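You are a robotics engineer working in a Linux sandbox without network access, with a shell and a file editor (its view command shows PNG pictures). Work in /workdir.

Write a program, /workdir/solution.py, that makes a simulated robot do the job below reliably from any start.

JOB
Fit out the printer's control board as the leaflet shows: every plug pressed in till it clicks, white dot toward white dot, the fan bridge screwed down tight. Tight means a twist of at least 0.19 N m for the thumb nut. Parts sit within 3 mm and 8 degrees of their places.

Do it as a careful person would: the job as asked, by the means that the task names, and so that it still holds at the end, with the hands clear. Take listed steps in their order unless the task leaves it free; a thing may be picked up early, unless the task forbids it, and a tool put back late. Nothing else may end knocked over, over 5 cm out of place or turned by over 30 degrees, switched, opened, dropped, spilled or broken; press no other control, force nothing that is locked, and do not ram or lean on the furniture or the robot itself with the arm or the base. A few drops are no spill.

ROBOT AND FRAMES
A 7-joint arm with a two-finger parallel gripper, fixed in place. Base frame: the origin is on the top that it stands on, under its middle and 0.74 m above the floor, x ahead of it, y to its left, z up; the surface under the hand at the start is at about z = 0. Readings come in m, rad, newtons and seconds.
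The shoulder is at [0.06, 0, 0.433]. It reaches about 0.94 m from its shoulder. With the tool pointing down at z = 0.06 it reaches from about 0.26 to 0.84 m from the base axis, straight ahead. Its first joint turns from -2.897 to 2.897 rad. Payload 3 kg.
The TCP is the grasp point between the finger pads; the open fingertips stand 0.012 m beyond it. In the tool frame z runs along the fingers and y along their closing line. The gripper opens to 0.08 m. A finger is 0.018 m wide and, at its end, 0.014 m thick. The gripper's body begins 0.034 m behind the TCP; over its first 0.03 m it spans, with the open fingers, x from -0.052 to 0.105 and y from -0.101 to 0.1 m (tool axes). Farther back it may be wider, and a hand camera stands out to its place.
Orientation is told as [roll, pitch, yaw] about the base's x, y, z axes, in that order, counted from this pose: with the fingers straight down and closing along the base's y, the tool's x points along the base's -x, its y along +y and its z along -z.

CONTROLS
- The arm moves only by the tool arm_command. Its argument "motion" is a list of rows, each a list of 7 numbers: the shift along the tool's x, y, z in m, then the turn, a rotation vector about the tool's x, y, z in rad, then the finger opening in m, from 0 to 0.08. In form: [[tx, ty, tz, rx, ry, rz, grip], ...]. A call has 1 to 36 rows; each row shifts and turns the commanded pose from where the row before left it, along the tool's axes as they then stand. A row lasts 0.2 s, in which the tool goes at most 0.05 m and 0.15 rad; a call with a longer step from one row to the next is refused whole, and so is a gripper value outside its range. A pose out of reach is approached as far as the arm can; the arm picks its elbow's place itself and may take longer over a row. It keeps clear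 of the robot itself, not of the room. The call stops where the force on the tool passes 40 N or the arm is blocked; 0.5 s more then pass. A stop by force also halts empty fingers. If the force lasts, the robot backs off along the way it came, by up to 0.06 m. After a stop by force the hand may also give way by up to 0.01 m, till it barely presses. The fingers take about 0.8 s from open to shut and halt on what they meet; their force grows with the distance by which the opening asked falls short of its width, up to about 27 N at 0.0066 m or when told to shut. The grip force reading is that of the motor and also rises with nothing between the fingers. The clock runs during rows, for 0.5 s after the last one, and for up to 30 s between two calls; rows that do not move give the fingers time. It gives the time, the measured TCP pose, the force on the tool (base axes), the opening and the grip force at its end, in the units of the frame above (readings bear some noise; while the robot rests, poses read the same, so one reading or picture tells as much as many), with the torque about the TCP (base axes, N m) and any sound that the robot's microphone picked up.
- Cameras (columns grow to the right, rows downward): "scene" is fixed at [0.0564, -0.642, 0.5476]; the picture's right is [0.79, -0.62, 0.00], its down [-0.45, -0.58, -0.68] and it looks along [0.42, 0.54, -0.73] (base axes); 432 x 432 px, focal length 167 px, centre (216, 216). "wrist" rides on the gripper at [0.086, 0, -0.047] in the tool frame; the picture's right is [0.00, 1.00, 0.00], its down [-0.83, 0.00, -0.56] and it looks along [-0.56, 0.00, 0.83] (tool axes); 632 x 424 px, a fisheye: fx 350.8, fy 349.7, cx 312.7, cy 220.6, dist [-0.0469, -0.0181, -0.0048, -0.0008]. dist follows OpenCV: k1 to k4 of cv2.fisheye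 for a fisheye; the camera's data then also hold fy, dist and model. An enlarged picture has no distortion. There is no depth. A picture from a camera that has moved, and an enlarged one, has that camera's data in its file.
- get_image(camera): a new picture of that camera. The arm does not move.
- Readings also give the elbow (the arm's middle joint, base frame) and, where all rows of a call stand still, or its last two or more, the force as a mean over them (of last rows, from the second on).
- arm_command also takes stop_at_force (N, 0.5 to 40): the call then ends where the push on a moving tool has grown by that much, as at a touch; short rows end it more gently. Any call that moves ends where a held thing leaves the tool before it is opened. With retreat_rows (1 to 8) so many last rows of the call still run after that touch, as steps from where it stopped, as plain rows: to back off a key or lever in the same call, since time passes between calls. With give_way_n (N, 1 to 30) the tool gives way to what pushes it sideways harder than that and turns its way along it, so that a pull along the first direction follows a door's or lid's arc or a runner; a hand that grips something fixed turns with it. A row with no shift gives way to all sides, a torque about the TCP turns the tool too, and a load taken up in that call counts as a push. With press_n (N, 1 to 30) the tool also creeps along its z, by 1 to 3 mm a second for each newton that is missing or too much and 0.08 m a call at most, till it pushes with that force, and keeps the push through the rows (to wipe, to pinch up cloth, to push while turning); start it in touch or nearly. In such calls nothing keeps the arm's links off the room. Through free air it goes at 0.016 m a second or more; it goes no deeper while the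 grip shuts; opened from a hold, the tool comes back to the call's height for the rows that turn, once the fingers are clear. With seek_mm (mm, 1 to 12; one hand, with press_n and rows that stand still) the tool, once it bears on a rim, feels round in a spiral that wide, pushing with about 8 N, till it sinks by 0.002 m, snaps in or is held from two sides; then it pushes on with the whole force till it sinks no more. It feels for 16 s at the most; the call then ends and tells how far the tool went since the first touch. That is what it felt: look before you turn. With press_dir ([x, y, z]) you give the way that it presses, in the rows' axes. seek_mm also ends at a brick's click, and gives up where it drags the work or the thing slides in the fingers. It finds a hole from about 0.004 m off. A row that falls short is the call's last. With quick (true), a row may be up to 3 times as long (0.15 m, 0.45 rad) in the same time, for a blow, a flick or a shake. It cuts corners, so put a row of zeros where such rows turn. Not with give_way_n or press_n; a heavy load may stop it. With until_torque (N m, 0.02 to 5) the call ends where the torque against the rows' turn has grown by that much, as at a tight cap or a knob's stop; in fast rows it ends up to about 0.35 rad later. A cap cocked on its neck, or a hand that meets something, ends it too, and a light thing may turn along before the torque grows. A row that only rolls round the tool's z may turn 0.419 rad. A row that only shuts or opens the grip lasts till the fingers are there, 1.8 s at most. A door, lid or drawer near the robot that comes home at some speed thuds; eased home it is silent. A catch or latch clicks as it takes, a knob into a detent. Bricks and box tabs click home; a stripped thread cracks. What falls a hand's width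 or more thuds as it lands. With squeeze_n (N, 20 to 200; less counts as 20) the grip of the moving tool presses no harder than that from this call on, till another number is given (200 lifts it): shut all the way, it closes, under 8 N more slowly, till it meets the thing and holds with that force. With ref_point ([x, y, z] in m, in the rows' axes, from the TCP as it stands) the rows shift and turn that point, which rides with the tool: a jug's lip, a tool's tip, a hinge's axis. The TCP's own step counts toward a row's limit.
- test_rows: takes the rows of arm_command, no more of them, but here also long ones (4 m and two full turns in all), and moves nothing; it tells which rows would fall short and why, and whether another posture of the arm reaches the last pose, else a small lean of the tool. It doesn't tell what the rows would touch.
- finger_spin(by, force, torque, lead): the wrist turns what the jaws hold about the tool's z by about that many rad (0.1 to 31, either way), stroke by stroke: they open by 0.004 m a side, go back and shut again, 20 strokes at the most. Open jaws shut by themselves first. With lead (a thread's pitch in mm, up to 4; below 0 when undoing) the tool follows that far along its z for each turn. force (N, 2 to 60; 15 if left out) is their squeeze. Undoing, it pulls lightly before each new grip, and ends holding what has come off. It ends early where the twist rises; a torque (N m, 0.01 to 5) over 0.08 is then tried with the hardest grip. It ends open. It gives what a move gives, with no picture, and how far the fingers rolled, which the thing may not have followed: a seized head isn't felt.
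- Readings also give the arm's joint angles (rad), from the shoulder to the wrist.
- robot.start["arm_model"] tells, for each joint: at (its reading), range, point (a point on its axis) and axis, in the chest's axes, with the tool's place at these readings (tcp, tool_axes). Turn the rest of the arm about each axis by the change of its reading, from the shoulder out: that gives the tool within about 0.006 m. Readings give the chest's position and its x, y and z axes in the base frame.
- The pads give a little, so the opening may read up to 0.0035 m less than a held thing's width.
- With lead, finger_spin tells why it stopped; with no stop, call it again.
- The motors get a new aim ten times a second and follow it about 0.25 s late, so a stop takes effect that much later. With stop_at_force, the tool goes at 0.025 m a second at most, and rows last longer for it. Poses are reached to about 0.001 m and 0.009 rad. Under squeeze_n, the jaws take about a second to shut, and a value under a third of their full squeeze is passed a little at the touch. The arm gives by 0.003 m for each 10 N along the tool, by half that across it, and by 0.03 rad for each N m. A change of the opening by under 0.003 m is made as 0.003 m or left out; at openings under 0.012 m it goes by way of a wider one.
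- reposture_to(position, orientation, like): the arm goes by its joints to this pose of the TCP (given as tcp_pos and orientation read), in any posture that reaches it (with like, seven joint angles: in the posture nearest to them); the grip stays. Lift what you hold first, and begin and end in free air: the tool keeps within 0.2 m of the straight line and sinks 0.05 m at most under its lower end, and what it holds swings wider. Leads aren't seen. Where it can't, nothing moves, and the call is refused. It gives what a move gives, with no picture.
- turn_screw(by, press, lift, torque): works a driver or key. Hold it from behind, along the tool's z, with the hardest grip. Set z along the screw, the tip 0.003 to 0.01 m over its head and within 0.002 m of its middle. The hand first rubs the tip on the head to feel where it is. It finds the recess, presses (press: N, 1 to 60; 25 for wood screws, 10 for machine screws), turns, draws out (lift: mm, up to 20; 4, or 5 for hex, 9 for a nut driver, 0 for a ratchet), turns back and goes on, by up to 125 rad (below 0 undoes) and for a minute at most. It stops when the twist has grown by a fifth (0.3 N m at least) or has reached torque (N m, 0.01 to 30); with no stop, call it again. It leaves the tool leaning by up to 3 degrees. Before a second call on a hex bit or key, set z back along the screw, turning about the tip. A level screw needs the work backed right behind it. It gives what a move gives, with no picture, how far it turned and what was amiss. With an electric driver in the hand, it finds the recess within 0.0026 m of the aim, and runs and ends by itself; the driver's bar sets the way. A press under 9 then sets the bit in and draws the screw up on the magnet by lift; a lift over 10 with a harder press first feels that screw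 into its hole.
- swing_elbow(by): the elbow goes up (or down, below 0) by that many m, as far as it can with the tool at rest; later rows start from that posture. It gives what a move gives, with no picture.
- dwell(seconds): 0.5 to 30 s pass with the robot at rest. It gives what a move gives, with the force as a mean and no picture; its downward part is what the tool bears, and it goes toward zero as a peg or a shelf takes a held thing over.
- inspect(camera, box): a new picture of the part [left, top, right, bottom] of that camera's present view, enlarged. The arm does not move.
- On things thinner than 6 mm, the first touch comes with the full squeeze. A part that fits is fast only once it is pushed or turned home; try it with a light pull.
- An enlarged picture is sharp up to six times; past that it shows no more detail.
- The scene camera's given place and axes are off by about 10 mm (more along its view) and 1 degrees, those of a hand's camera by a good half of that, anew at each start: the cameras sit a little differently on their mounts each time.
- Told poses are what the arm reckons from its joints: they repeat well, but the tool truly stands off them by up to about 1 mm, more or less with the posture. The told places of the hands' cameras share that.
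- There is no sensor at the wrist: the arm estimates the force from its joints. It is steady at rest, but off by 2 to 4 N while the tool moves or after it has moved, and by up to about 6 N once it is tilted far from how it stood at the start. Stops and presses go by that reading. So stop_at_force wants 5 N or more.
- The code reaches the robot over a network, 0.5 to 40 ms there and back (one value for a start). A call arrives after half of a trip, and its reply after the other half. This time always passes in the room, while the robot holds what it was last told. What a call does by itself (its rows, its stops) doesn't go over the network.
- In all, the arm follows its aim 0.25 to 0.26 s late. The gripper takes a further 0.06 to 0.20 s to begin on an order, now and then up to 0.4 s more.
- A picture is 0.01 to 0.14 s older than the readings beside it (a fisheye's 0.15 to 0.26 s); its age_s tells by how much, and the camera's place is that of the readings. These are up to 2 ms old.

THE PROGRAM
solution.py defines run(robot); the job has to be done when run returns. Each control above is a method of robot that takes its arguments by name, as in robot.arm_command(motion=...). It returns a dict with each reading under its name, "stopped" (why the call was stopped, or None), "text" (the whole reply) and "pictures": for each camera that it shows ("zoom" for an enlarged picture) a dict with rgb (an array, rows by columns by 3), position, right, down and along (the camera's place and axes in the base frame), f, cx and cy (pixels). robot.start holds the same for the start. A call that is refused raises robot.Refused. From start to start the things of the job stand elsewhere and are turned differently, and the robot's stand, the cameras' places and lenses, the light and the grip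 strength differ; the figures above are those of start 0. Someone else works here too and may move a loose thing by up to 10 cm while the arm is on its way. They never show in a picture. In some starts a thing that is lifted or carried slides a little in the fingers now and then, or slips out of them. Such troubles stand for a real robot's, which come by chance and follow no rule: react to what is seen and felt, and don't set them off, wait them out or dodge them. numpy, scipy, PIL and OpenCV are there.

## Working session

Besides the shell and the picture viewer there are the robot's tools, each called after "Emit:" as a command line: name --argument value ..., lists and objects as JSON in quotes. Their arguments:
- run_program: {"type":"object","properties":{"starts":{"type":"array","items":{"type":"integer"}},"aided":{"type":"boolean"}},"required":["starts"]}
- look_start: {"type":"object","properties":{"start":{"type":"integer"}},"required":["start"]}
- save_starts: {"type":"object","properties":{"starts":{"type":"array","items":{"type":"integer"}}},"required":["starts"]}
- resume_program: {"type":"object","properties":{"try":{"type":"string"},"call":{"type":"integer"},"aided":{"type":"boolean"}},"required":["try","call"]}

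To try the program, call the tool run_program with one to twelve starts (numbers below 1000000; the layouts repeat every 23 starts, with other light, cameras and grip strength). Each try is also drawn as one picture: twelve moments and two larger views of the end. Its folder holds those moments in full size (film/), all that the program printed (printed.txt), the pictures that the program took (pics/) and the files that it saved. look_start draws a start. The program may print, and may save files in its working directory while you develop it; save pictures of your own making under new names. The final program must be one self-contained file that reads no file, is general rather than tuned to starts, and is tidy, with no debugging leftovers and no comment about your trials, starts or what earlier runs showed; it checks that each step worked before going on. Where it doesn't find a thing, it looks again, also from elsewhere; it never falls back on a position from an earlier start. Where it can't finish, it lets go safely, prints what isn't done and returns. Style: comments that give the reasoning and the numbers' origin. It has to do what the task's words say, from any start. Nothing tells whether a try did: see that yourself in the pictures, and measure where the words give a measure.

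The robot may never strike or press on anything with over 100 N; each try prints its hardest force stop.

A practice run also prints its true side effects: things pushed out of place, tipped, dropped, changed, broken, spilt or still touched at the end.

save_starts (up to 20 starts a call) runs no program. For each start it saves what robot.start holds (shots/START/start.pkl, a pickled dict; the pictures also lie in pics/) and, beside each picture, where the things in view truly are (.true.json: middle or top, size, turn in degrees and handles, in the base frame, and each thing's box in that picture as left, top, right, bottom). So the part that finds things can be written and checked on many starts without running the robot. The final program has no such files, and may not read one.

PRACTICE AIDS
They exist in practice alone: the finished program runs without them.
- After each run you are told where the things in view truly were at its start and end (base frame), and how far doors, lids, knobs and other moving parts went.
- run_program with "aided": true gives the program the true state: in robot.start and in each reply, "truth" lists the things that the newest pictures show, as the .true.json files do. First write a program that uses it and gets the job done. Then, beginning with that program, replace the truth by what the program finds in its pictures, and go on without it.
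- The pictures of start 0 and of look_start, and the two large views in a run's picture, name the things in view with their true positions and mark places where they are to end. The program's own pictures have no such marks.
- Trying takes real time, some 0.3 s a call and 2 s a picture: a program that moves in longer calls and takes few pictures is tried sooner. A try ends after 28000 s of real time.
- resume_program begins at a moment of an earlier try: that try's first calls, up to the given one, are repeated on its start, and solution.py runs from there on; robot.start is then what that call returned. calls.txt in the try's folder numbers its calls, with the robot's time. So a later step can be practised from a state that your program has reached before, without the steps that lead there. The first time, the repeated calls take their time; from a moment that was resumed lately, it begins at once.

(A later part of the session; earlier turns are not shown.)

```bash
cd /workdir; sed -n 260,470p src/pa_job.py
```

```text
        self.let_go(arm.width + 8)
        self.straighten()
        for force in (26, 31, 36):
            if not arm.clicked:
                self.press_top(force)
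                self.straighten()
        if not arm.clicked:
            raise Mishap(f"the {self.part.kind.name} didn't click")

    def hover_square(self, T, height, turns=(0, 90, 180, 270)):
        """Bring the hand upright over a part's pose T; gives the tool's pose with the fingertips at that height."""
        arm, obstacles, options = self.arm, self.bench.obstacles(), []
        for a in turns:
            tool = T @ pose(about(Z, a) @ FINGERS_DOWN, (height + TIP) * Z)
            posture, cost = arm.best_posture(tool, obstacles)
            if posture is not None and gap(placed(arm.body(), shifted(tool, 2 * Z)), obstacles) > 0:
                options.append((cost, tool, posture))
        if not options:
            raise Mishap("there is no room for the hand over the board")
        _, tool, posture = min(options, key=lambda option: option[0])
        self.hover(tool, posture)
        return tool

    def see_plugged(self):
        """The axis of the plug that stands in its socket under the hand; None if it doesn't show there."""
        part, kind = self.part, self.part.kind
        view = self.bench.picture(surroundings(kind, part.T, 12))
        view.screens += [(BOARD, self.bench.board)] + self.bench.neighbours(part)
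        leans = (0,) if kind.lean else (-5, 0, 5)
        guesses = [slide(kind.shape, part.T @ pose(about(Y, a), Z), view, 4) for a in leans]
        rating, T = best_first(rated_fit(kind, guess, view, COARSE + FINE, (0.3, 20)) for guess in guesses)[0]
        DEBUG("plugged", view, kind, T, ratings=[rating], off=step_between(part.T, T)[:3], lean=angle_between(T[:3, 2], Z), true=[t["tilt"] for t in view.truth if t["name"].endswith(kind.name)])
        in_socket = angle_between(T[:3, 2], Z) < 20 and norm(step_between(part.T, T)[:2]) < 3.5
        return T[:3, 2] if rating > 0.9 and in_socket else None

    def straighten(self):
        """Look at a plug, and right and press it if need be: it can lean by 10 degrees in its socket, and stays so."""
        arm, part, kind = self.arm, self.part, self.part.kind
        opening, pivot = 2 * kind.shape.high[1] + 9, apply(part.T, 2.5 * Z)
        trusted = kind is not RADIO     # its lean hardly shows, so it is righted once after its click in any case
        for _ in range(3):
            arm.set_grip(opening)
            tool = self.hover_square(part.T @ pose(p=kind.boxes[-1, 1] * Y), kind.height - 9, (0, 180))
            axis = self.see_plugged()
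            if axis is None or (arm.clicked and trusted and angle_between(axis, Z) < 4):
                return
            R, trusted = swing(Z, axis), trusted or arm.clicked
            if arm.feel(pose(R, pivot - R @ pivot) @ tool) < 2.5:
                arm.set_grip(0)
                arm.line(tool, 1, stop_at_force=2 * TOUCH)
                arm.press(10 if arm.clicked else PUSH)
                DEBUG("right", off=step_between(tool, arm.pose)[:3], force=arm.force, heard=arm.heard, width=arm.width)
            self.let_go(opening)

    def press_top(self, force):
        """Press the shut fingertips on a plug that is in its socket but hasn't clicked.

        Fingers that slid off under that force would strike the board. So the plug must be seen to
        stand straight, and the hand must not drift while the force builds up.
        """
        arm, kind = self.arm, self.part.kind
        arm.set_grip(0)
        tool = self.hover_square(self.part.T, kind.height)
        axis = self.see_plugged()
        if axis is None or angle_between(axis, Z) > 10:
            raise Mishap(f"the {kind.name} stands askew in its socket")
        arm.feel(shifted(tool, 8 * Z))
        arm.line(shifted(tool, -3 * Z), 1, stop_at_force=TOUCH)
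        touch = arm.pose
        while not arm.clicked and arm.force[2] < force and arm.aim[2, 3] > tool[2, 3] - 0.4 * force:
            if arm.shift(-2 * Z, 0.7, stop_at_force=12) or norm(step_between(touch, arm.pose)[:2]) > 3:
                break
            DEBUG("push", off=step_between(tool, arm.pose)[:3], force=arm.force, heard=arm.heard)
        DEBUG("top", off=step_between(tool, arm.pose)[:3], force=arm.force, heard=arm.heard)
        self.rise()

    def roll(self, rows, **options):
        """Rows of (degrees about the tool's z, opening)."""
        motion = [[0, 0, 0, 0, 0, math.radians(a), grip / 1000] for a, grip in rows]
        return self.arm.call("arm_command", motion=motion, **options)

    def spin_nut(self, strokes):
        """Turn the nut by strokes, in which the pads slip once it is tight; gives whether it then resists enough."""
        arm, free = self.arm, 33        # 4 mm clear of the nut on each side
        arm.set_grip(free)
        start = self.hover_square(self.part.T, 6.5, (0, 180)) @ pose(about(Z, -STROKE / 2))
        arm.line(arm.over(start))
        stroke = [(0, 0)] + [(STROKE / 4, 0)] * 4 + [(0, free)] + [(-STROKE / 4, free)] * 4 + [(0, free)]
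        # The last rows set the joints going the way of the test, as their friction shifts the reading.
        stopped = True
        for rows in [stroke * 3] * (strokes // 3) + [[(9, free)] * 2 + [(0, free)] * 2 + [(0, 0)] * 2]:
            if stopped and arm.feel(start) > 2.5:
                return False
            stopped = self.roll(rows, squeeze_n=NUT_SQUEEZE)
        stopped = self.roll([(4, 0)] * 8, until_torque=TIGHT)
        DEBUG("spin", stopped=stopped, off=step_between(start, arm.pose), heard=arm.heard, width=arm.width)
        arm.aim = arm.pose
        return "torque grew" in (stopped or "")

    def screw_down(self):
        """Screw the nut down till it is tight, and feel that it then sits on the bridge."""
        arm, part, board = self.arm, self.part, self.bench.board
        for _ in range(4):      # the thread takes; the nut's axis may lie beside the tool's
            arm.line(arm.aim @ self.in_hand @ pose(about(Z, -STROKE / 4)) @ inverse(self.in_hand))
        self.let_go(arm.width + 9)
        part.T = pose(board[:3, :3], (*part.T[:2, 3], board[2, 3] + NUT_SEAT))
        height = POST_TOP - NUT_SEAT
        for _ in range(6):
            tight = self.spin_nut(max(6, 3 + round(height * 360 / STROKE)))     # the pitch is 1 mm
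            arm.rest(squeeze_n=200)
            self.rise()
            arm.set_grip(0)
            top = self.hover_square(part.T, NUT.height)
            arm.feel(shifted(top, 8 * Z))
            height = arm.feel(shifted(top, -4 * Z), 1) - 4
            DEBUG("top", off=step_between(top, arm.pose)[:3], force=arm.force, heard=arm.heard)
            self.rise()
            if height < -3:
                raise Mishap("the thumb nut isn't on its post")
            if tight and height < 2:
                return
        self.loose_nuts += 1

    # The whole

    def recover(self):
        """After a mishap: put down what is still held, and look at what lies there now."""
        arm, bench, part = self.arm, self.bench, self.part
        where = (part.middle if part in bench.loose() and self.in_hand is None else arm.pose[:3, 3]) * [1, 1, 0]
        self.rise()
        if self.in_hand is not None and arm.width > 0.6:
            part.T = arm.pose @ self.in_hand
            self.set_down(Planner(bench, part, part.T).way_out(inverse(self.in_hand), arm.width))
        elif part in bench.parts and self.in_hand is not None:
            bench.parts.remove(part)
        arm.load, self.in_hand = np.zeros((0, 16)), None
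        arm.open_wide()
        if bench.floor_at(where) == BOARD_TOP:
            bench.scan(bench.check_board())
        else:
            bench.look_at(where, 330, straight_down(X))
            bench.scan(bench.picture())

    def advance(self, kind, place, depth):
        """Make one move toward a step; gives whether the step is done."""
        self.bench.search(kind)
        if not self.bench.loose(kind):
            raise Lost(f"the {kind.name} is nowhere to be seen")
        for planner in self.planners(kind, self.bench.board @ pose(p=place)):
            move = self.approach(planner)
            if move:
                with self.trying(move):
                    self.take(move)
                if move.purpose is FIT:
                    self.fit_part(planner, move, depth)
                else:
                    self.set_down(move)
                return move.purpose is FIT
        self.part = self.bench.loose(kind)[0]
        self.bench.look_closely(self.part)
        self.bench.refit(self.part)
        raise Lost(f"there is no way to take the {kind.name}")

    def do_step(self, kind, place, depth):
        troubles, recovered = [], 0
        for _ in range(30):
            try:
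                if recovered < len(troubles):
                    self.recover()
                    recovered = len(troubles)
                if self.advance(kind, place, depth):
                    return
            except Mishap as mishap:
                DEBUG("MISHAP", text=str(mishap), at=self.arm.pose[:3, 3], t=self.arm.reading["t"])
                troubles.append(mishap)
                if len(troubles) > 10 or sum(isinstance(trouble, Lost) for trouble in troubles) > 2:
                    raise
        raise Mishap(f"the {kind.name} can't be brought to its place")

    def work(self):
        self.bench.survey()
        DEBUG("START", count=[len(self.bench.loose(kind)) for kind in KINDS], t=self.arm.reading["t"])
        for step in STEPS:
            self.do_step(*step)
            self.done += 1
            DEBUG("DONE", kind=step[0], t=self.arm.reading["t"])

    def withdraw(self):
        """Lower what is still held till it touches and let it go; lift the hand clear."""
        arm = self.arm
        if self.in_hand is not None:
            arm.feel(shifted(arm.aim, -arm.aim[2, 3] * Z))
            self.let_go(arm.width + 16)
        self.rise()
        arm.travel(shifted(arm.aim, 80 * Z))


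def run(robot):
    job = Job(robot)
    try:
        job.work()
    except Mishap as mishap:
        print(f"Not finished, as {mishap}. Not fitted: " + ", ".join(kind.name for kind, _, _ in STEPS[job.done:]))
    if job.loose_nuts:
        print(f"Not finished: {job.loose_nuts} of the thumb nuts didn't get tight.")
    with contextlib.suppress(Mishap):
        job.withdraw()
```

```bash
cd /workdir; cat src/p8_bench.py
```

```text
# ----------------------------------------------------------------------------------------------
# What is known about the bench, and looking for it
# ----------------------------------------------------------------------------------------------

UNSEEN_ROOM = np.array([box((-2000, -2000, 0), (2000, 2000, 275))])    # nothing tops the leaflet
STAND_SHAPE = Shape([("black", block(450, 356, 72, 103, -75, 46)), ("black", block(400, 280, 0, 72, -100, 45)),
                     ("white", block(230, 170, 103, 440, 25))], 500)
# Places in the board's frame that are well clear of the table's edge and of the wall.
WORK_AREA = np.array([(x, y, -BOARD_TOP) for x in range(-440, 441, 20) for y in range(-320, 161, 20)])
LOOKOUTS = ((0, -10), (0, -230), (-280, -200), (-280, 60), (280, 60), (280, -200), (0, 120))
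UPRIGHT = np.diag([0, 0, 1e3, 1e8, 1e8, 0])     # a fit's weight that keeps a thing flat on the table


class Part:
    def __init__(self, kind, T, rating=1.0):
        self.kind, self.T, self.rating, self.fitted = kind, T, rating, False
        self.moves = 0      # how often it has been set on the table

    @property
    def middle(self):
        return apply(self.T, self.kind.shape.middle)

    @property
    def boxes(self):
        return placed(self.kind.boxes, self.T)


def ball(centre, radius):
    return centre + radius * sphere(20)


def surroundings(kind, T, margin):
    """Points round a part, that far from it."""
    corners = list(itertools.product(*zip(kind.shape.low, kind.shape.high)))
    return np.vstack([ball(corner, margin) for corner in apply(T, corners)])


def hidden_share(points, eye, screens):
    hidden = [shape.hides(apply(inverse(T), points), apply(inverse(T), eye)) for shape, T in screens]
    return np.any(hidden, axis=0).mean()


def straight_down(along):
    """A liking for cameras that look straight down, the picture's long side in this direction."""
    return lambda camera: 30 * (1 + camera[2, 2]) - 3 * abs(camera[:3, 0] @ along)


class Bench:
    def __init__(self, arm):
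        self.arm = arm
        self.board = self.leaflet = None
        self.holders = []           # (shape, boxes, pose)
        self.parts = []
        self.board_looks = []       # (told camera pose, points on the board, the same as that camera saw them)
        self.tcp_looks = []         # the TCP as the camera saw it
        self.bare = np.zeros(len(WORK_AREA))    # how much bare table has been seen round each place
        self.failed_grips = []      # tool poses
        arm.obstacles = self.obstacles

    def fixtures(self):
        """Boxes of all that is not a part."""
        if self.leaflet is None:
            return np.vstack([UNSEEN_ROOM, STAND])
        return np.vstack([TABLE, STAND, placed(np.vstack([BOARD_BOXES, WALL]), self.board),
                          placed(LEAFLET_BOXES, self.leaflet), *[placed(boxes, T) for _, boxes, T in self.holders]])

    def obstacles(self, but=()):
        return np.vstack([self.fixtures(), *[part.boxes for part in self.parts if part not in but]])

    def screens(self):
        return [(STAND_SHAPE, np.eye(4))] + ([] if self.leaflet is None else [(LEAFLET, self.leaflet)])

    def picture(self, points=None):
        view = self.arm.picture(points)
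        return self.annotated(view) if self.leaflet is not None else view

    def annotated(self, view):
        """Tell a view what hides parts, and where the bench has a part's colour."""
        view.screens = view.screens[:1] + self.screens()
        pcb, white = view.shadow(PCB, self.board, 2), view.shadow(PLATE, self.board, 2)
        for shape, _, T in self.holders:
            white |= view.shadow(shape, T, 2)
        green = view.smooth[..., 1]
        if pcb.any():       # the green plugs are brighter than the circuit board, but not than their sockets
            view.backdrop["green"] = pcb & (green < 1.4 * np.median(green[pcb])) | view.shadow(TERMINALS, self.board, 2)
        view.backdrop["white"] = white
        return view

    def look_at(self, point, distance, dislike=lambda camera: 0.0):
        """Bring the wrist camera to where it has a free sight of the point from that far."""
        arm, obstacles, options = self.arm, self.obstacles(), []
        body, ring = arm.body(), point + stack((circle(15, sides=4), 0))
        for yaw, pitch, roll in itertools.product(range(0, 360, 20), (34, 17, 0, -15), (0, -25, 25)):
            R = about(Z, yaw) @ about(X, roll) @ about(Y, pitch) @ FINGERS_DOWN
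            T = pose(R, point - R @ apply(CAMERA, distance * Z))
            if gap(placed(body, T), obstacles) >= 25:
                posture, cost = arm.best_posture(T, obstacles)
                if posture is not None:
                    cost += 12 * hidden_share(ring, apply(T, CAMERA[:3, 3]), self.screens()) + abs(roll) / 80
                    options.append((cost + dislike(T @ CAMERA), T, posture))
        for _, T, posture in sorted(options, key=lambda option: option[0])[:6]:
            path = arm.route(arm.joints, posture)
            if path:
                with contextlib.suppress(Mishap):
                    return arm.follow(path, T)
        raise NoWay("there is no place to look from")

    def neighbours(self, part):
        return [(other.kind.shape, other.T) for other in self.parts if other is not part]

    def hidden(self, part, T, tool):
        """How much of a part at the pose T other things hide from the camera, with the hand at `tool`."""
        points = apply(T, part.kind.shape.points[::len(part.kind.shape.points) // 30])
        return hidden_share(points, apply(tool, CAMERA[:3, 3]), self.screens() + self.neighbours(part))

    def look_closely(self, part):
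        self.look_at(part.middle, 170, lambda camera: 12 * self.hidden(part, part.T, camera @ inverse(CAMERA)))

    def match_board(self, guesses, doubt):
        """Fit the board within `doubt` mm of one of the guesses, in a new picture: (pose or None, picture)."""
        view = self.picture(apply(guesses[0], rim(236, 156, 0, 2)))
        view.screens += [(part.kind.shape, guesses[0] @ inverse(self.board) @ part.T)
                         for part in self.parts if part.fitted]
        guesses = [slide(BOARD, slide(BOARD, T, view, doubt, doubt), view, 3) for T in guesses]
        T, score = max((fit(BOARD, T, view, (2, 1.5, 1, 0.7, 0.5, 0.4, 0.3, 0.2, 0.2)) for T in guesses),
                       key=lambda result: result[1])
        DEBUG("board", view, _board=T, score=score, step=step_between(guesses[0], T)[:3])
        return T if score > 0.33 else None, view

    def measure_board(self, guesses, doubt):
        """Add a look at the board to those that fix the camera's mount; False if it doesn't show."""
        T, view = self.match_board(guesses, doubt)
        if T is None:
            return False
        points = BOARD.points[shown_edges(BOARD, T, view)]
        points = points[np.linspace(0, len(points) - 1, 16).astype(int)]
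        self.board_looks.append((view.told, points, apply(inverse(view.T) @ T, points)))
        self.board = T
        self.solve_mount()
        return True

    def check_board(self):
        """Look for the board anew, in case it has been moved; gives a wide picture of it."""
        self.look_at(self.board[:3, 3], 330, straight_down(self.board[:3, 0]))
        wide = self.picture()
        T = level(sight_board([wide], self.board[:3, 3], 130)[0], BOARD_TOP)
        T = T if T[:3, 0] @ self.board[:3, 0] > 0 else T @ pose(about(Z, 180))
        T = self.match_board([T, self.board], 8)[0]
        if T is not None and (norm(step_between(self.board, T)[:2]) > 1.5 or apart(level(T), self.board)[1] > 0.7):
            for part in self.parts:
                part.T = level(T, BOARD_TOP) @ inverse(self.board) @ part.T if part.fitted else part.T
            self.board = level(T, BOARD_TOP)
        return self.annotated(wide)

    def measure_pads(self):
        """See where the fingers stand from the camera; unlike the board, this is free of the arm's errors."""
        pads, tool = pad_shape(self.arm.grip), self.arm.pose
        view = self.arm.picture(apply(tool, 1.15 * pads.corners))
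        view.screens = []
        T, score = fit(pads, slide(pads, tool, view, 3, 3), view, FINE, (tool, np.diag([0, 0, 0, 1e4, 1e6, 1e4])))
        DEBUG("pads", view, score=score, off=(inverse(tool) @ T)[:3, 3])
        if score > 0.4 and apart(T, tool)[0] < 3:
            self.tcp_looks.append(apply(inverse(view.T), T[:3, 3]))
            self.solve_mount()

    def solve_mount(self):
        """The camera's mount and the board's pose that best agree with all looks at the board and the pads."""
        flat = level(self.board, BOARD_TOP)

        def unpack(z):
            return pose(turn(z[3:6] / 1000), z[:3]), nudged(flat, np.r_[z[6:9], 0, 0, z[9] / 1000])

        def misfit(z):
            mount, board = unpack(z)
            # Far pictures count for less. The last terms hold the mount and the board's height
            # to what is known of them beforehand.
            errors = [(apply(told @ mount, seen) - apply(board, points)).ravel() * 200 / norm(seen.mean(0))
                      for told, points, seen in self.board_looks]
            errors += [apply(CAMERA @ mount, tcp) * 15 for tcp in self.tcp_looks]
            return np.concatenate([*errors, z[:3] / 4, z[3:6] / 8, z[8:9] * 3])

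        result = least_squares(misfit, np.ones(10), diff_step=1e-3)
        DEBUG("mount", x=result.x, rms=np.sqrt((result.fun ** 2).mean()))
        self.arm.mount, self.board = unpack(result.x)

    def first_sights(self):
        """Wide pictures that may show the board: those of the start, then others with the hand turned round."""
        yield [View(picture) for picture in self.arm.robot.start["pictures"].values()]
        ahead = self.arm.aim
        for a in (-70, -140, 70, 140):
            self.arm.line(ahead @ pose(about(Z, a)))
            yield [self.picture()]

    def find_board(self):
        """Find the board roughly, then exactly from straight above; gives the wide picture from there."""
        for views in self.first_sights():
            rough = [sight_board([view], np.array([300, 0]), np.array([500, 700]))[::-1] for view in views]
            for T in [T for score, T in best_first(rough) if score > 0.4]:
                with contextlib.suppress(Mishap):
                    self.look_at(T[:3, 3], 440, straight_down(T[:3, 0]))
                    view = self.picture()
                    T, score = sight_board([view], T[:3, 3], 250)
                    T = level(T, BOARD_TOP)
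                    if score > 0.4 and self.measure_board([T, T @ pose(about(Z, 180))], 21):
                        view.remount(self.arm.mount)
                        return view
        raise Mishap("the board is nowhere to be seen")

    def calibrate(self):
        """See the board from different sides, as the camera sits a little askew on its mount."""
        for x in (0, -40, 40, 0):
            def sameness(camera):
                return -min(apart(camera, told)[1] + 1.5 * angle_between(camera[:3, 2], told[:3, 2])
                            for told, _, _ in self.board_looks) / 30
            self.look_at(apply(self.board, (x, 0, 0)), 200, sameness)
            self.measure_board([self.board], 24 if len(self.board_looks) < 3 else 8)
        self.measure_pads()

    def floor_at(self, points):
        """Height of the table, tray or board under each point."""
        slabs = [(self.board, (129, 87), 4), (self.board, (110, 70), BOARD_TOP)]
        slabs += [(T, (94, 64), 6) for _, _, T in self.holders]
        return np.max([z * (abs(apply(inverse(T), points)[..., :2]) < half).all(-1) for T, half, z in slabs], axis=0)

    def settled(self, kind, T, eye, most):
        """T moved along the line of sight, which a picture tells least about, till the part rests on something.

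        On the bare table the height is sure; elsewhere the part is lowered by at most so much.
        """
        floors = self.floor_at(apply(T, 1.2 * kind.shape.corners))
        if np.ptp(floors) == 0 and T[2, 2] > 0.997:
            T = level(T, T[2, 3])
        sight = unit(apply(T, kind.shape.middle) - eye)
        shifts = np.arange(-12, most + 3 * (floors.max() == 0), 0.2)[:, None] * sight
        points = apply(T, kind.shape.points) + shifts[:, None]
        misfit = abs((points[..., 2] - self.floor_at(points)).min(1)) + 0.3 * norm(shifts, axis=1)
        return shifted(T, shifts[misfit.argmin()])

    def note_bare_table(self, view):
        """Remember the places that a wide picture shows to be bare table."""
        spots = apply(self.board, WORK_AREA)[:, None] + stack((circle(36, sides=12), 0), (circle(18, sides=6), 0))
        self.bare = np.maximum(self.bare, (view.votes(spots, "table") > 0).mean(1))

    def bare_spots(self, part, toward, least):
        """Free places in easy reach, at least that far from a part: first those that are on its way."""
        spots, things = apply(self.board, WORK_AREA) * [1, 1, 0], self.obstacles(but=[part])[len(TABLE):]
        away, reach = norm(spots - part.middle, axis=1), norm((spots - SHOULDER)[:, :2], axis=1)
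        costs = away + norm(spots - toward, axis=1) + 600 * (1 - self.bare) + 4 * np.maximum(abs(reach - 510) - 110, 0)
        costs[(away < least) | (abs(reach - 510) > 200)] = math.inf
        while np.isfinite(costs).any():
            spot = spots[costs.argmin()]
            costs[costs.argmin()] = math.inf
            # Room for the fingers all round it, and for the hand's body above.
            room = np.array([box(spot, spot + 60 * Z, 42), box(spot + (-80, -80, 65), spot + (80, 80, 150))])
            if gap(room, things, 1) > 0:
                costs[norm(spots - spot, axis=1) < 35] = math.inf
                yield spot

    def blobs(self, view):
        """Patches of the parts' colours in a wide picture that no known thing explains: (colour, place, mm2)."""
        trays, free = view.backdrop["white"], view.open.copy()
        for part in self.parts:
            free &= ~view.shadow(part.kind.shape, part.T, 3)
        ground = (view.masks["table"] | trays).astype(np.float32)
        # Things on the floor or on a shelf aren't surrounded by the table.
        on_table = cv2.blur(ground * free, (61, 61)) > 0.4 * cv2.blur(free.astype(np.float32), (61, 61))
        masks, found = dict(view.masks), []
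        for colour, bench, least in (("green", view.backdrop.get("green", trays), 3),
                                     ("white", trays & ~view.shadow(PCB, self.board), 4),
                                     ("black", view.shadow(PLATE, self.board, 4), 4)):
            mask = (masks[colour] & ~bench).astype(np.uint8)
            masks[colour] = cv2.morphologyEx(mask, cv2.MORPH_OPEN, np.ones((least, least)))
        for colour in [*dict.fromkeys(kind.main for kind in KINDS), "black"]:
            mask = cv2.morphologyEx(masks[colour].astype(np.uint8), cv2.MORPH_CLOSE, np.ones((3, 3)))
            _, _, stats, centres = cv2.connectedComponentsWithStats(mask * free)
            for pixels, centre in zip(stats[1:, cv2.CC_STAT_AREA], centres[1:]):
                point = view.on_level(centre, 12)
                point = view.on_level(centre, 9 + self.floor_at(point))
                distance = norm(point - view.eye)
                area = pixels * (distance / view.f[0]) ** 2
                least, most = (110, 900) if colour in ("white", "black") else (30, 9000)
                if (pixels > 8 and least < area < most and distance < 1.6 * view.eye[2] and norm(point[:2]) < 1050
                        and on_table[int(centre[1]), int(centre[0])]):
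                    found.append((colour, point, area))
        return found

    def loose(self, kind=None):
        return [part for part in self.parts if not part.fitted and kind in (None, part.kind)]

    def missing(self, kind):
        return sum(part.kind is kind for part in self.parts) < sum(step[0] is kind for step in STEPS)

    def scan(self, wide, wanted=None):
        """Bring the list of loose parts up to date from a wide picture, with a close-up of each new patch.

        With a kind `wanted`, any patch at all is tried for that kind.
        """
        self.note_bare_table(wide)
        for part in self.loose():
            place = wide.shadow(part.kind.shape, part.T, 1)
            if wide.shows(ball(part.middle, part.kind.radius), 20).all() and wide.open[place].all():
                if wide.masks["table"][place].mean() > 0.8:
                    print("gone", part.kind.name, part.middle)  # DEBUG
                    self.parts.remove(part)
        DEBUG("scan", wide, blobs=[f"{c} {p[:2].round()} {a:.0f}" for c, p, a in self.blobs(wide)])
        known = list(self.parts)
        self.examine_pockets(wide)
        for colour, point, area in sorted(self.blobs(wide), key=lambda blob: not wanted or blob[0] != wanted.main):
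            if any(gap(part.boxes, box(point, point)[None]) < 8 for part in self.parts if part not in known):
                continue
            if wanted and self.missing(wanted) and self.floor_at(point) < BOARD_TOP and wanted is not BRIDGE:
                self.examine({colour, wanted.main}, point)
            elif colour == "orange" and area > 800 and self.examine_bridge(wide, point):
                continue
            elif colour != "black" and (colour != "white" or self.missing(SPACER)):
                self.examine({colour}, point)

    def identify(self, colours, view, point):
        """The best match among the small parts of these colours: (rating, pose, kind)."""
        return best_first((*recognise(kind, view, point, self.floor_at(point)), kind)
                          for kind in KINDS if kind.main in colours and kind is not BRIDGE)[0]

    def add(self, part):
        """List a part, unless a surer one takes up its place; gives whether it was listed."""
        rivals = [other for other in self.parts if gap(part.boxes, other.boxes) < -4]
        if any(other.fitted or other.rating > part.rating for other in rivals):
            return False
        self.parts = [other for other in self.parts if other not in rivals] + [part]
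        return True

    def examine(self, colours, point):
        view = self.picture(ball(point, 36))
        rating, T, kind = self.identify(colours, view, point)
        DEBUG("examine", view, kind, T, ratings=[rating])
        if rating > (1.15 if self.floor_at(point) == BOARD_TOP else 0.95):      # the board is full of edges
            self.add(Part(kind, plain_pose(kind, self.settled(kind, T, view.eye, 12)), rating))

    def look_over(self, place, distance, along, wanted=None):
        """Scan the table round a place in the board's frame, if the camera can get there."""
        with contextlib.suppress(Mishap):
            self.look_at(apply(self.board, (*place, 0)), distance, straight_down(self.board[:3, :3] @ along))
            self.scan(self.picture(), wanted)

    def search(self, kind):
        """Look over the table from one place after another till a loose part of this kind is known."""
        for distance, along in ((330, Y), (230, X)):
            for place in LOOKOUTS:
                if self.loose(kind):
                    return
                self.look_over(place, distance, along, kind)
            if not self.loose(kind):    # it may have been taken for another part of its colour
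                self.parts = [part for part in self.parts if part.fitted or part.kind.main != kind.main]

    def examine_pockets(self, wide):
        """The two tall plugs show little from above, so their pockets in the tray are tried directly."""
        tray = self.holders[-1][2]
        for kind, place in ((RADIO, (70, 35, 6)), (STICK, (46, -35, 6))):
            middle = apply(tray, place) + 20 * Z
            if len(self.holders) < 2 or not self.missing(kind) or not wide.shows(ball(middle, 20), 20).all():
                continue
            view = self.picture(ball(middle, 36))
            guesses = [slide(kind.shape, tray @ pose(about(Z, a), place), view, 4) for a in (0, 180)]
            rating, T = best_first(rated_fit(kind, T, view, FINE, (20, 2000)) for T in guesses)[0]
            DEBUG("pocket", view, kind, T, ratings=[rating])
            if rating > 0.8:
                self.add(Part(kind, T, 2))

    def refit(self, part):
        """Measure a part anew from near by; False if it isn't there."""
        kind = part.kind
        view = self.picture(surroundings(kind, part.T, 18))
        view.screens += self.neighbours(part)
        rating, T = rated_fit(kind, slide(kind.shape, part.T, view, 6), view, COARSE + FINE)
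        rating, T = right_way_round(kind, rating, T, view)
        first = rating  # DEBUG
        if (rating < 1.35 or mark_seen(kind, T, view) < 0) and kind is not BRIDGE:
            rating, T, kind = best_first([(rating + 0.02, T, kind), self.identify({kind.main}, view, part.middle)])[0]
        DEBUG("refit", view, kind, T, ratings=[first, rating], dot=mark_seen(kind, T, view), change=step_between(part.T, T) * [1, 1, 1, 57, 57, 57], settle=(self.settled(kind, T, view.eye, 4) - T)[2, 3])
        self.parts.remove(part)
        same = kind is part.kind
        part.kind, part.rating, part.T = kind, rating + 1, plain_pose(kind, self.settled(kind, T, view.eye, 1.5))
        return rating > 0.95 and self.add(part) and same

    def examine_bridge(self, wide, point):
        z = self.floor_at(point)
        ends = np.vstack([rim(34, 38, z + 4, 3) + x * X for x in (-90, 90)])
        tests = [(ends, "orange", 1), (rim(120, 32, z + 14), "black", 0.5), (rim(230, 54, z + 4), "orange", -0.5)]
        T = shifted(place_flat([wide], tests, (*(point[:2] - 110), 0), (*(point[:2] + 110), 180))[0], z * Z)
        view = self.picture(apply(T, rim(250, 70, 0, 2)))
        rating, T = rated_fit(BRIDGE, slide(BRIDGE.shape, T, view, 6), view, (3, 2, 2) + COARSE + FINE[:3])
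        DEBUG("bridge", view, BRIDGE, T, ratings=[rating])
        return rating > 1.1 and self.add(Part(BRIDGE, T, rating))

    def survey(self):
        self.arm.grip = WIDE
        self.arm.shift(max(0, 390 - self.arm.pose[2, 3]) * Z, 45)      # the hand may start just over the leaflet
        views = [self.find_board()]
        self.leaflet = sight_leaflet(views, self.board)[0]
        self.calibrate()
        views[0].remount(self.arm.mount)
        for side, (shape, boxes) in ((-1, DRIVER_HOLDER), (1, PLUG_HOLDER)):
            self.look_at(apply(self.board, (side * 210, -60, 0)), 440, straight_down(self.board[:3, 1]))
            views.append(self.arm.picture())
            self.leaflet = sight_leaflet(views, self.board)[0]
            wide = copy.copy(views[-1])
            wide.open = wide.open & ~np.any([wide.shadow(*screen, 3) for screen in self.screens()], axis=0)
            T = sight_holder([views[0], wide], self.board, side)[0]
            view = self.picture(apply(T, rim(200, 140, 0, 2)))
            self.holders.append((shape, boxes, fit(shape, T, view, (2, 1.5, 1, 0.7, 0.5, 0.4), (T, UPRIGHT))[0]))
            self.scan(self.annotated(wide))
        for place in LOOKOUTS:      # a part that isn't known could be knocked
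            if any(map(self.missing, KINDS)):
                self.look_over(place, 330, X)
```

```bash
cd /workdir; cat src/p9_plan.py src/p3_coll.py
```

```text
# ----------------------------------------------------------------------------------------------
# Choosing how to take a part and where to put it.
#
# Most plugs lie on their side. Near the table the hand can lean by some 47 degrees one way and
# 37 the other, which is nearly a quarter turn: enough to stand a plug on the table, from where it
# is taken again from above. A fuse can't stand, so it goes straight into its socket, leaning.
# A part that lies awkwardly is first laid down in the open, or just shifted there with any grip.
# ----------------------------------------------------------------------------------------------

CLOSINGS = (about(Z, 90) @ FINGERS_DOWN, FINGERS_DOWN, about(X, 90) @ FINGERS_DOWN)     # along the part's x, y, z
FLIPS = (np.eye(3), about(Z, 180))
FIT, STAND_UP, LAY, SHIFT = "fit", "stand", "lay", "shift"
CLEAR = 1.0         # the least planned gap: about the accuracy of the arm


@functools.cache
def profile(kind, axis):
    """The part as seen along a closing axis: points 0.8 mm apart, and where its two sides lie at each."""
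    steps, R = np.arange(-26, 26.1, 0.8), CLOSINGS[axis]
    points = np.array([(u, 0, w) for u in steps for w in steps]) @ R.T + kind.shape.middle
    enter, leave = kind.shape.crossings(points, np.tile(R[:, 1], (len(points), 1)))
    hit = leave > enter
    keep = hit.any(1)
    return points[keep], np.where(hit, enter, np.inf).min(1)[keep], np.where(hit, leave, -np.inf).max(1)[keep]


@functools.cache
def grips(kind, axis, tilt):
    """Where fingers from this direction hold a part: the TCP in its frame, the width, the pads' area in touch."""
    points, near, far = profile(kind, axis)
    R = CLOSINGS[axis] @ about(Y, tilt)
    x, _, z = ((points - kind.shape.middle) @ R).T.astype(np.float32)
    places = np.array([(u, 0, z.min() - TIP + depth)
                       for u in np.arange(-15, 15.1, 1.5) for depth in range(2, 22)], np.float32)
    ahead = z - places[:, 2:]
    inside = np.minimum(FINGER_HALF - abs(x - places[:, :1]), TIP - ahead)
    # The jaws stop on the widest thing that they might meet, and hold where both of them touch.
    low = np.where(inside > -2, near, np.inf).min(1, keepdims=True)
    high = np.where(inside > -2, far, -np.inf).max(1, keepdims=True)
    area = 0.64 * ((inside > 0.5) & (ahead > -4.7) & (near < low + 0.25) & (far > high - 0.25)).sum(1)
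    good = (area > 6) & ((high - low)[:, 0] > 4)        # a thinner hold can't be told from empty jaws
    places, low, high = places[good], low[good], high[good]
    return kind.shape.middle + (places + (low + high) / 2 * Y) @ R.T, (high - low)[:, 0].astype(float), area[good]


def leaning(kind, up, fingers_along, lean):
    """The part on the level z = 0 with its side `up` on top, tipped by `lean` degrees to right the hand."""
    R = swing(up, Z)
    R = about(unit(np.cross(R @ fingers_along, -Z)), lean) @ R
    return pose(R, -(kind.shape.corners @ R[2]).min() * Z)


class Move:
    """A way to take a part (`grasp`, the tool in its frame) and to let it go (`rest`, as leaning() gives it)."""

    def __init__(self, purpose, up, taken, grasp, width, lean, cost):
        self.purpose, self.up, self.grasp, self.width, self.lean, self.cost = purpose, up, grasp, width, lean, cost
        self.tool = taken @ grasp
        self.opening = self.posture = self.goal = self.goal_posture = None


class Planner:
    """Plans the next move of a part toward the pose `slot`, or with `aside` out of the way.

    `alone` plans as if no other loose part were there. `slack` lets the fingertips come that much
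    nearer to what the part lies on, or touch it.
    """

    def __init__(self, bench, part, slot, aside=False, alone=False, slack=0.0):
        self.bench, self.arm, self.part, self.kind = bench, bench.arm, part, part.kind
        self.slot, self.aside, self.slack = slot, aside, slack
        self.may_shift = aside or not part.moves or slack > 0   # once in the open, a part gains little by another place
        self.obstacles = bench.obstacles(but=bench.loose() if alone else [part])

    def square_grips(self):
        """Grips on two opposite faces: (the part's pose, the tool's axes and places in it, widths, costs)."""
        kind, T = self.kind, self.part.T
        poses = [T @ pose(about(Z, a)) for a in range(0, 180, 15)] if kind.round and abs(T[2, 2]) > 0.9 else [T]
        axes = (1,) if kind.round or kind is BRIDGE else range(3)
        for T, axis, tilt, flip in itertools.product(poses, axes, range(0, 360, 3), FLIPS):
            R = CLOSINGS[axis] @ about(Y, tilt) @ flip
            tool_up = T[2, :3] @ R
            if tool_up[2] < -0.45 and abs(tool_up[1]) < 0.5:
                places, widths, areas = grips(kind, axis, tilt)
                # A firm hold is wanted, about the middle of the pads and no deeper than it need be.
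                beside, _, ahead = ((kind.shape.middle - places) @ R).T
                yield T, R, places, widths, 60 / areas + 0.02 * abs(beside) - 0.02 * ahead

    def rough_grips(self):
        """Level grips round the part's middle at any angle to its faces, like square_grips()."""
        shape, T = self.kind.shape, self.part.T
        grid = np.array([(u, 0, w) for u in range(-8, 9, 2) for w in range(-18, 3, 2)], float)
        step = 6 if self.slack else 12
        for yaw, pitch in itertools.product(range(0, 360, step), range(-48, 49, step)):
            R = T[:3, :3].T @ about(Z, yaw) @ about(Y, pitch) @ FINGERS_DOWN
            _, across, along = ((shape.corners - shape.middle) @ R).T
            offsets = grid[grid[:, 2] + TIP > min(along.min() + 8, 0)]      # the tips reach the middle, or 8 mm deep
            places = shape.middle + (offsets + (across.min() + across.max()) / 2 * Y) @ R.T
            costs = 0.3 * np.ptp(across) + 0.03 * offsets[:, 0] ** 2 + 0.03 * (offsets[:, 2] + 3) ** 2
            if np.ptp(across) < 60:
                yield T, R, places, np.full(len(places), np.ptp(across)), costs

    def leans(self, purpose, up, limit, R, places, width):
        """For each finger place, the least lean at which the part can be set down with the hand clear."""
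        ground = -self.slot[2, 3] if purpose is FIT else 0
        spare = 5.3 if purpose is FIT and self.kind is NUT else CLEAR     # so that turning fingers pass over the fans
        needed = np.full(len(places), np.inf)
        for lean in range(limit, -1, -1):
            rest = leaning(self.kind, up, R[:, 2], lean)
            height, tool_up = apply(rest, places)[:, 2], rest[2, :3] @ R
            needed[(height + lowest(HAND, tool_up) > ground + 2 * CLEAR)
                   & (height + lowest(fingers(width), tool_up) > spare)] = lean
        return needed

    def purposes(self, R, square):
        """What a grip from this direction may serve for: (purpose, side on top, most lean, cost)."""
        kind, slant, on_top = self.kind, angle_between(R[:, 2], -Z), self.part.T[2, :3]
        upright = on_top[2] > 0.9
        if square and not self.aside and (slant < 7 or (slant < 55 and not kind.lean)):
            yield FIT, Z, 0 if slant < 7 else 14, 0.25 * min(slant, 6) + 0.02 * slant
        if square and slant < 75 and (self.may_shift if upright else kind.lean):
            yield STAND_UP, Z, kind.lean, 5 + 0.01 * slant + 5 * (not kind.lean)
        if not square and self.may_shift:
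            yield SHIFT, on_top, 14, 11 + 4 * self.part.moves
        for up in () if upright or kind is BRIDGE or abs(R[0, 1]) > 0.12 else (X, -X):
            if angle_between(R[:, 2], -up) < 75 and (on_top @ up < 0.9 or square and self.may_shift):
                yield LAY, up, 24, 10 + 0.02 * angle_between(R[:, 2], -up) + 4 * self.part.moves

    def candidates(self):
        """Lists of moves, one for each direction and purpose, that keep the hand above the ground."""
        uses = [(grip, self.purposes(grip[1], True)) for grip in self.square_grips()]
        uses += [(grip, self.purposes(grip[1], False)) for grip in self.rough_grips()]
        for (T, R, places, widths, costs), purposes in uses:
            tcps = apply(T, places)
            corners = stack((outline(2 * FINGER_HALF, widths.max(initial=0) + 30), TIP))
            tips = tcps[:, None] + corners @ (T[:3, :3] @ R).T
            free = (tips[..., 2] - self.bench.floor_at(tips)).min(1) > max(CLEAR - self.slack, 0)
            free &= tcps[:, 2] + lowest(HAND, T[2, :3] @ R) > CLEAR
            if free.any():
                failures = sum(norm(tool[:3, 3] - self.part.middle) < 25 and apart(tool, T @ pose(R))[1] < 20
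                               for tool in self.bench.failed_grips)
                for purpose, up, limit, cost in purposes:
                    yield costs[free] + cost + 3 * failures ** 2, (purpose, up, limit, T, R, places[free], widths[free])

    def can_take(self, move):
        """Find an opening with which the fingers get down round the part."""
        own = self.part.boxes
        for h in (0, 30, 60):       # the robot's plate and the leaflet overhang the table
            if gap(placed(HAND, shifted(move.tool, h * Z)), np.vstack([self.obstacles, own]), CLEAR) < CLEAR:
                return False
        tool = shifted(move.tool, self.slack * Z)
        for margin, cost in ((8, 0), (5, 0.3), (3, 1)):
            move.opening = min(move.width + 2 * margin, 80)
            if gap(placed(fingers(move.opening, move.width), tool), self.obstacles, CLEAR) >= CLEAR:
                way = np.vstack([placed(fingers(move.opening), shifted(tool, h * Z)) for h in (0, 7, 15, 25, 45, 68)])
                if gap(way, np.vstack([self.obstacles, own]), CLEAR) > 0.5 * CLEAR:
                    move.cost += cost
                    return True
        return False

    def room_at(self, move, goal):
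        """The hand's gap to everything when the part is at `goal` and the fingers open to let go."""
        return gap(placed(np.vstack([HAND, fingers(move.width + 6, move.width)]), goal @ move.grasp), self.obstacles, 3)

    def can_fit(self, move, short=0.0):
        """Find the turn and the least lean with which the hand gets the part to its place, or that much short of it."""
        options = []
        for a in self.kind.turns[::3 if self.kind.round else 1]:
            for lean in range(move.lean, 15 if move.grasp[2, 2] > -0.99 else 1, 2):
                goal = self.slot @ pose(about(Z, a)) @ leaning(self.kind, Z, move.grasp[:3, 2], lean)
                room = self.room_at(move, shifted(goal, short * Z))
                if room >= CLEAR:
                    posture, cost = self.arm.best_posture(goal @ move.grasp, self.obstacles, move.posture, 0.1)
                    cost += 0.4 * (3 - room) + 3 * (lean ** 2 - move.lean ** 2) / 225
                    # Under a leaning hand the camera is so low that fitted parts may hide this one.
                    cost += 10 * max(0, self.bench.hidden(self.part, goal, goal @ move.grasp) - 0.5)
                    options.append((cost, lean, goal, posture))
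                    break
        if options:
            cost, move.lean, move.goal, move.goal_posture = min(options, key=lambda option: option[0])
            move.cost += cost
        return move.goal_posture is not None

    def can_set_down(self, move):
        """Find a bare spot near by, and a turn, for setting the part on the table."""
        rest, best = leaning(self.kind, move.up, move.grasp[:3, 2], move.lean), math.inf
        grasps = [move.grasp]
        if move.purpose is LAY:     # it is to be taken next with the hand leaning far over its top end
            grasps.append(pose(about(Z, heading(move.up)) @ about(Y, 42) @ FINGERS_DOWN @ FLIPS[1],
                               12 * move.up + self.kind.height * Z))
        if move.purpose is STAND_UP:
            grasps += [pose(FINGERS_DOWN @ flip, (self.kind.height - 4) * Z) for flip in FLIPS]
        hand = np.vstack([HAND, fingers(move.width + 16)])
        space = np.vstack([self.kind.boxes, *[placed(hand, grasp) for grasp in grasps]])
        for spot in self.bench.bare_spots(self.part, self.slot[:3, 3], 130 * (self.aside or self.part.moves > 2)):
            for a in range(0, 360, 20):
                goal = pose(about(Z, a), spot) @ rest
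                if gap(placed(space, goal), self.obstacles[len(TABLE):], 10) < 10:
                    continue
                posture, cost = self.arm.best_posture(goal @ move.grasp, self.obstacles, move.posture, 0.15)
                if cost < best and move.purpose is LAY:
                    cost += self.arm.best_posture(goal @ grasps[1], self.obstacles, posture, 0.15)[1]
                if cost < best:
                    best, move.goal, move.goal_posture = cost, goal, posture
            if best < 0.8:
                break
            best -= 0.04        # each farther spot has to be better by that much
        return move.goal is not None

    def first_workable(self, costs, purpose, up, limit, T, R, places, widths):
        """The cheapest of these finger places that the arm reaches and that collides with nothing."""
        leans = self.leans(purpose, up, limit, R, places, widths.max())
        costs = costs + 3 * (leans / (limit + 1)) ** 2
        strays = abs(norm((apply(T, places) - SHOULDER)[:, :2], axis=1) - 500)      # from the middle of the reach
        for _ in range(32 if self.slack else 16):
            i = costs.argmin()
            if costs[i] == math.inf:
                break
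            move = Move(purpose, up, T, pose(R, places[i]), widths[i], int(leans[i]), costs[i])
            costs[norm(places - places[i], axis=1) < 2.5] = math.inf
            if self.can_take(move):
                move.posture, effort = self.arm.best_posture(move.tool, self.obstacles, pull=0.15)
                move.cost += effort
                if move.posture is None:
                    costs[strays > strays[i] - 3] = math.inf
                elif purpose is not FIT or self.can_fit(move):
                    return move
        return None

    def moves(self):
        """Workable moves, the best first."""
        found = []
        for costs, details in sorted(self.candidates(), key=lambda item: item[0].min()) + [(None, None)]:
            found.sort(key=lambda move: move.cost)
            while found and (costs is None or found[0].cost < costs.min() + 0.5):
                move = found.pop(0)
                if move.purpose is FIT or self.can_set_down(move):
                    yield move
            move = costs is not None and self.first_workable(costs, *details)
            found += [move] if move else []

    def hindrances(self):
        """The loose parts that are in the way of the best moves."""
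        found = []
        for move in itertools.islice(self.moves(), 12):
            tools = [move.tool, shifted(move.tool, 20 * Z)] + [move.goal @ move.grasp] * (move.purpose is FIT)
            hand = np.vstack([placed(np.vstack([HAND, fingers(move.opening, move.width)]), tool) for tool in tools])
            found += [part for part in self.bench.loose()
                      if part not in [self.part, *found] and gap(hand, part.boxes) < 2 * CLEAR]
        return found

    def way_out(self, grasp, width):
        """A move that puts the part, held as it is, on the table: upright if it can be, else with the hand straight."""
        for purpose, up, limit in ((STAND_UP, Z, self.kind.lean), (SHIFT, -grasp[:3, 2], 0)):
            lean = self.leans(purpose, up, limit, grasp[:3, :3], grasp[None, :3, 3], width)[0]
            move = Move(purpose, up, self.part.T, grasp, width, min(lean, limit), 0)
            if (lean <= limit or purpose is SHIFT) and self.can_set_down(move):
                return move
        raise Mishap("there is no room to put the part down")
# ----------------------------------------------------------------------------------------------
# Clearance between the robot and the room. A box is a row: centre, axes (by columns), half
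# sizes, and a padding all round.
# ----------------------------------------------------------------------------------------------

def box(low, high, padding=0.0, T=np.eye(4)):
    low, high = np.array(low, float), np.array(high, float)
    return np.r_[apply(T, (low + high) / 2), T[:3, :3].ravel(), abs(high - low) / 2, padding]


def placed(boxes, T):
    out = boxes.copy()
    out[:, :3] = apply(T, boxes[:, :3])
    out[:, 3:12] = (T[:3, :3] @ boxes[:, 3:12].reshape(-1, 3, 3)).reshape(-1, 9)
    return out


def lowest(boxes, up):
    """How low the boxes reach, along the direction `up`."""
    reach = (abs(up @ boxes[:, 3:12].reshape(-1, 3, 3)) * boxes[:, 12:15]).sum(1) + boxes[:, 15]
    return (boxes[:, :3] @ up - reach).min()


def gap(first, second, enough=25.0):
    """The smallest gap between two sets of boxes, by separating axes; at most `enough`."""
    A, B = first[:, 3:12].reshape(-1, 3, 3), second[:, 3:12].reshape(-1, 3, 3)
    A2, B2 = A * first[:, None, 12:15], B * second[:, None, 12:15]
    rough = (abs(first[:, None, :3] - second[:, :3]) - abs(A2).sum(2)[:, None] - abs(B2).sum(2)).max(2)
    padding = first[:, None, 15] + second[:, 15]
    i, j = np.nonzero(rough - padding < enough)
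    if not len(i):
        return enough
    a, b = A[i].transpose(0, 2, 1), B[j].transpose(0, 2, 1)
    between = first[i, :3] - second[j, :3]
    crossed = np.cross(a[:, :, None], b[:, None]).reshape(-1, 9, 3) + 1e-6 * a[:, :1]
    axes = unit(np.concatenate([a, b, crossed, between[:, None] + 1e-6], 1))
    gaps = abs(axes @ between[..., None])[..., 0] - abs(axes @ np.concatenate([A2[i], B2[j]], 2)).sum(2)
    return min(enough, (gaps.max(1) - padding[i, j]).min())


# The hand in the tool frame, measured in enlarged side views of it.
TIP, FINGER_HALF = 12.3, 9.3
OUTRIGGERS = np.array([box((-12, -13, -12), (12, 13, 12), 2, pose(about(Y, -34.3), (92, 0, -66))),   # camera
                       box((-52, -17, -83), (-26, 17, -45), 2)])                # block opposite to it
HAND = np.array([
    box((-21, -102, -52), (21, 102, -34), 2), box((-26, -103, -75), (26, 103, -52), 2),
    box((-32, -104, -126), (32, 104, -75), 2), *OUTRIGGERS,
    box((26, -7, -100), (85, 7, -68), 2),                                       # the camera's bracket
    box((-25, -85, -150), (25, 85, -120), 20), box((0, 0, -245), (0, 0, -170), 54)])

# The table; the arm's own trunk; the plate that it stands on, which overhangs the table; its mast.
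TABLE = np.array([box((-2000, -2000, -100), (2000, 2000, 0))])
TRUNK = np.array([box((-20, 0, 100), (60, 0, 170), 75), box((60, 0, 100), (60, 0, 440), 75)])
STAND = np.array([*TRUNK, box((-300, -130, 72), (147, 222, 103), 4), box((-300, -95, 0), (100, 185, 72)),
                  box((-165, 168, 100), (-165, 168, 2000), 55)])


def fingers(opening, closed=None):
    """The fingers at this opening, or all that they sweep in closing from there to `closed`."""
    inner, outer = (opening if closed is None else closed) / 2, opening / 2
    steps = ((FINGER_HALF, 14.5, -8, TIP), (10.5, 21, -18, -8), (10.5, 27, -34, -18))
    return np.array([[0, side * (inner + outer + thick) / 2, (z0 + z1) / 2, *np.eye(3).ravel(),
                      half, (outer + thick - inner) / 2, (z1 - z0) / 2, 0]
                     for half, thick, z0, z1 in steps for side in (-1, 1)])


def forearm(q):
    """The tool pose for joint angles q, and boxes round the forearm and the wrist's cross joint."""
    T, elbow, wrist = forward(q)
    across = unit(np.cross(T[:3, 2], T[:3, 3] - wrist))
    along = unit(elbow - wrist - across * ((elbow - wrist) @ across))
    frame = pose(np.c_[np.cross(across, along), across, along], wrist)
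    return T, np.array([box((0, -70, 0), (0, 70, 130), 58, frame), box((0, 0, 130), (0, 0, 390), 85, frame)])
```

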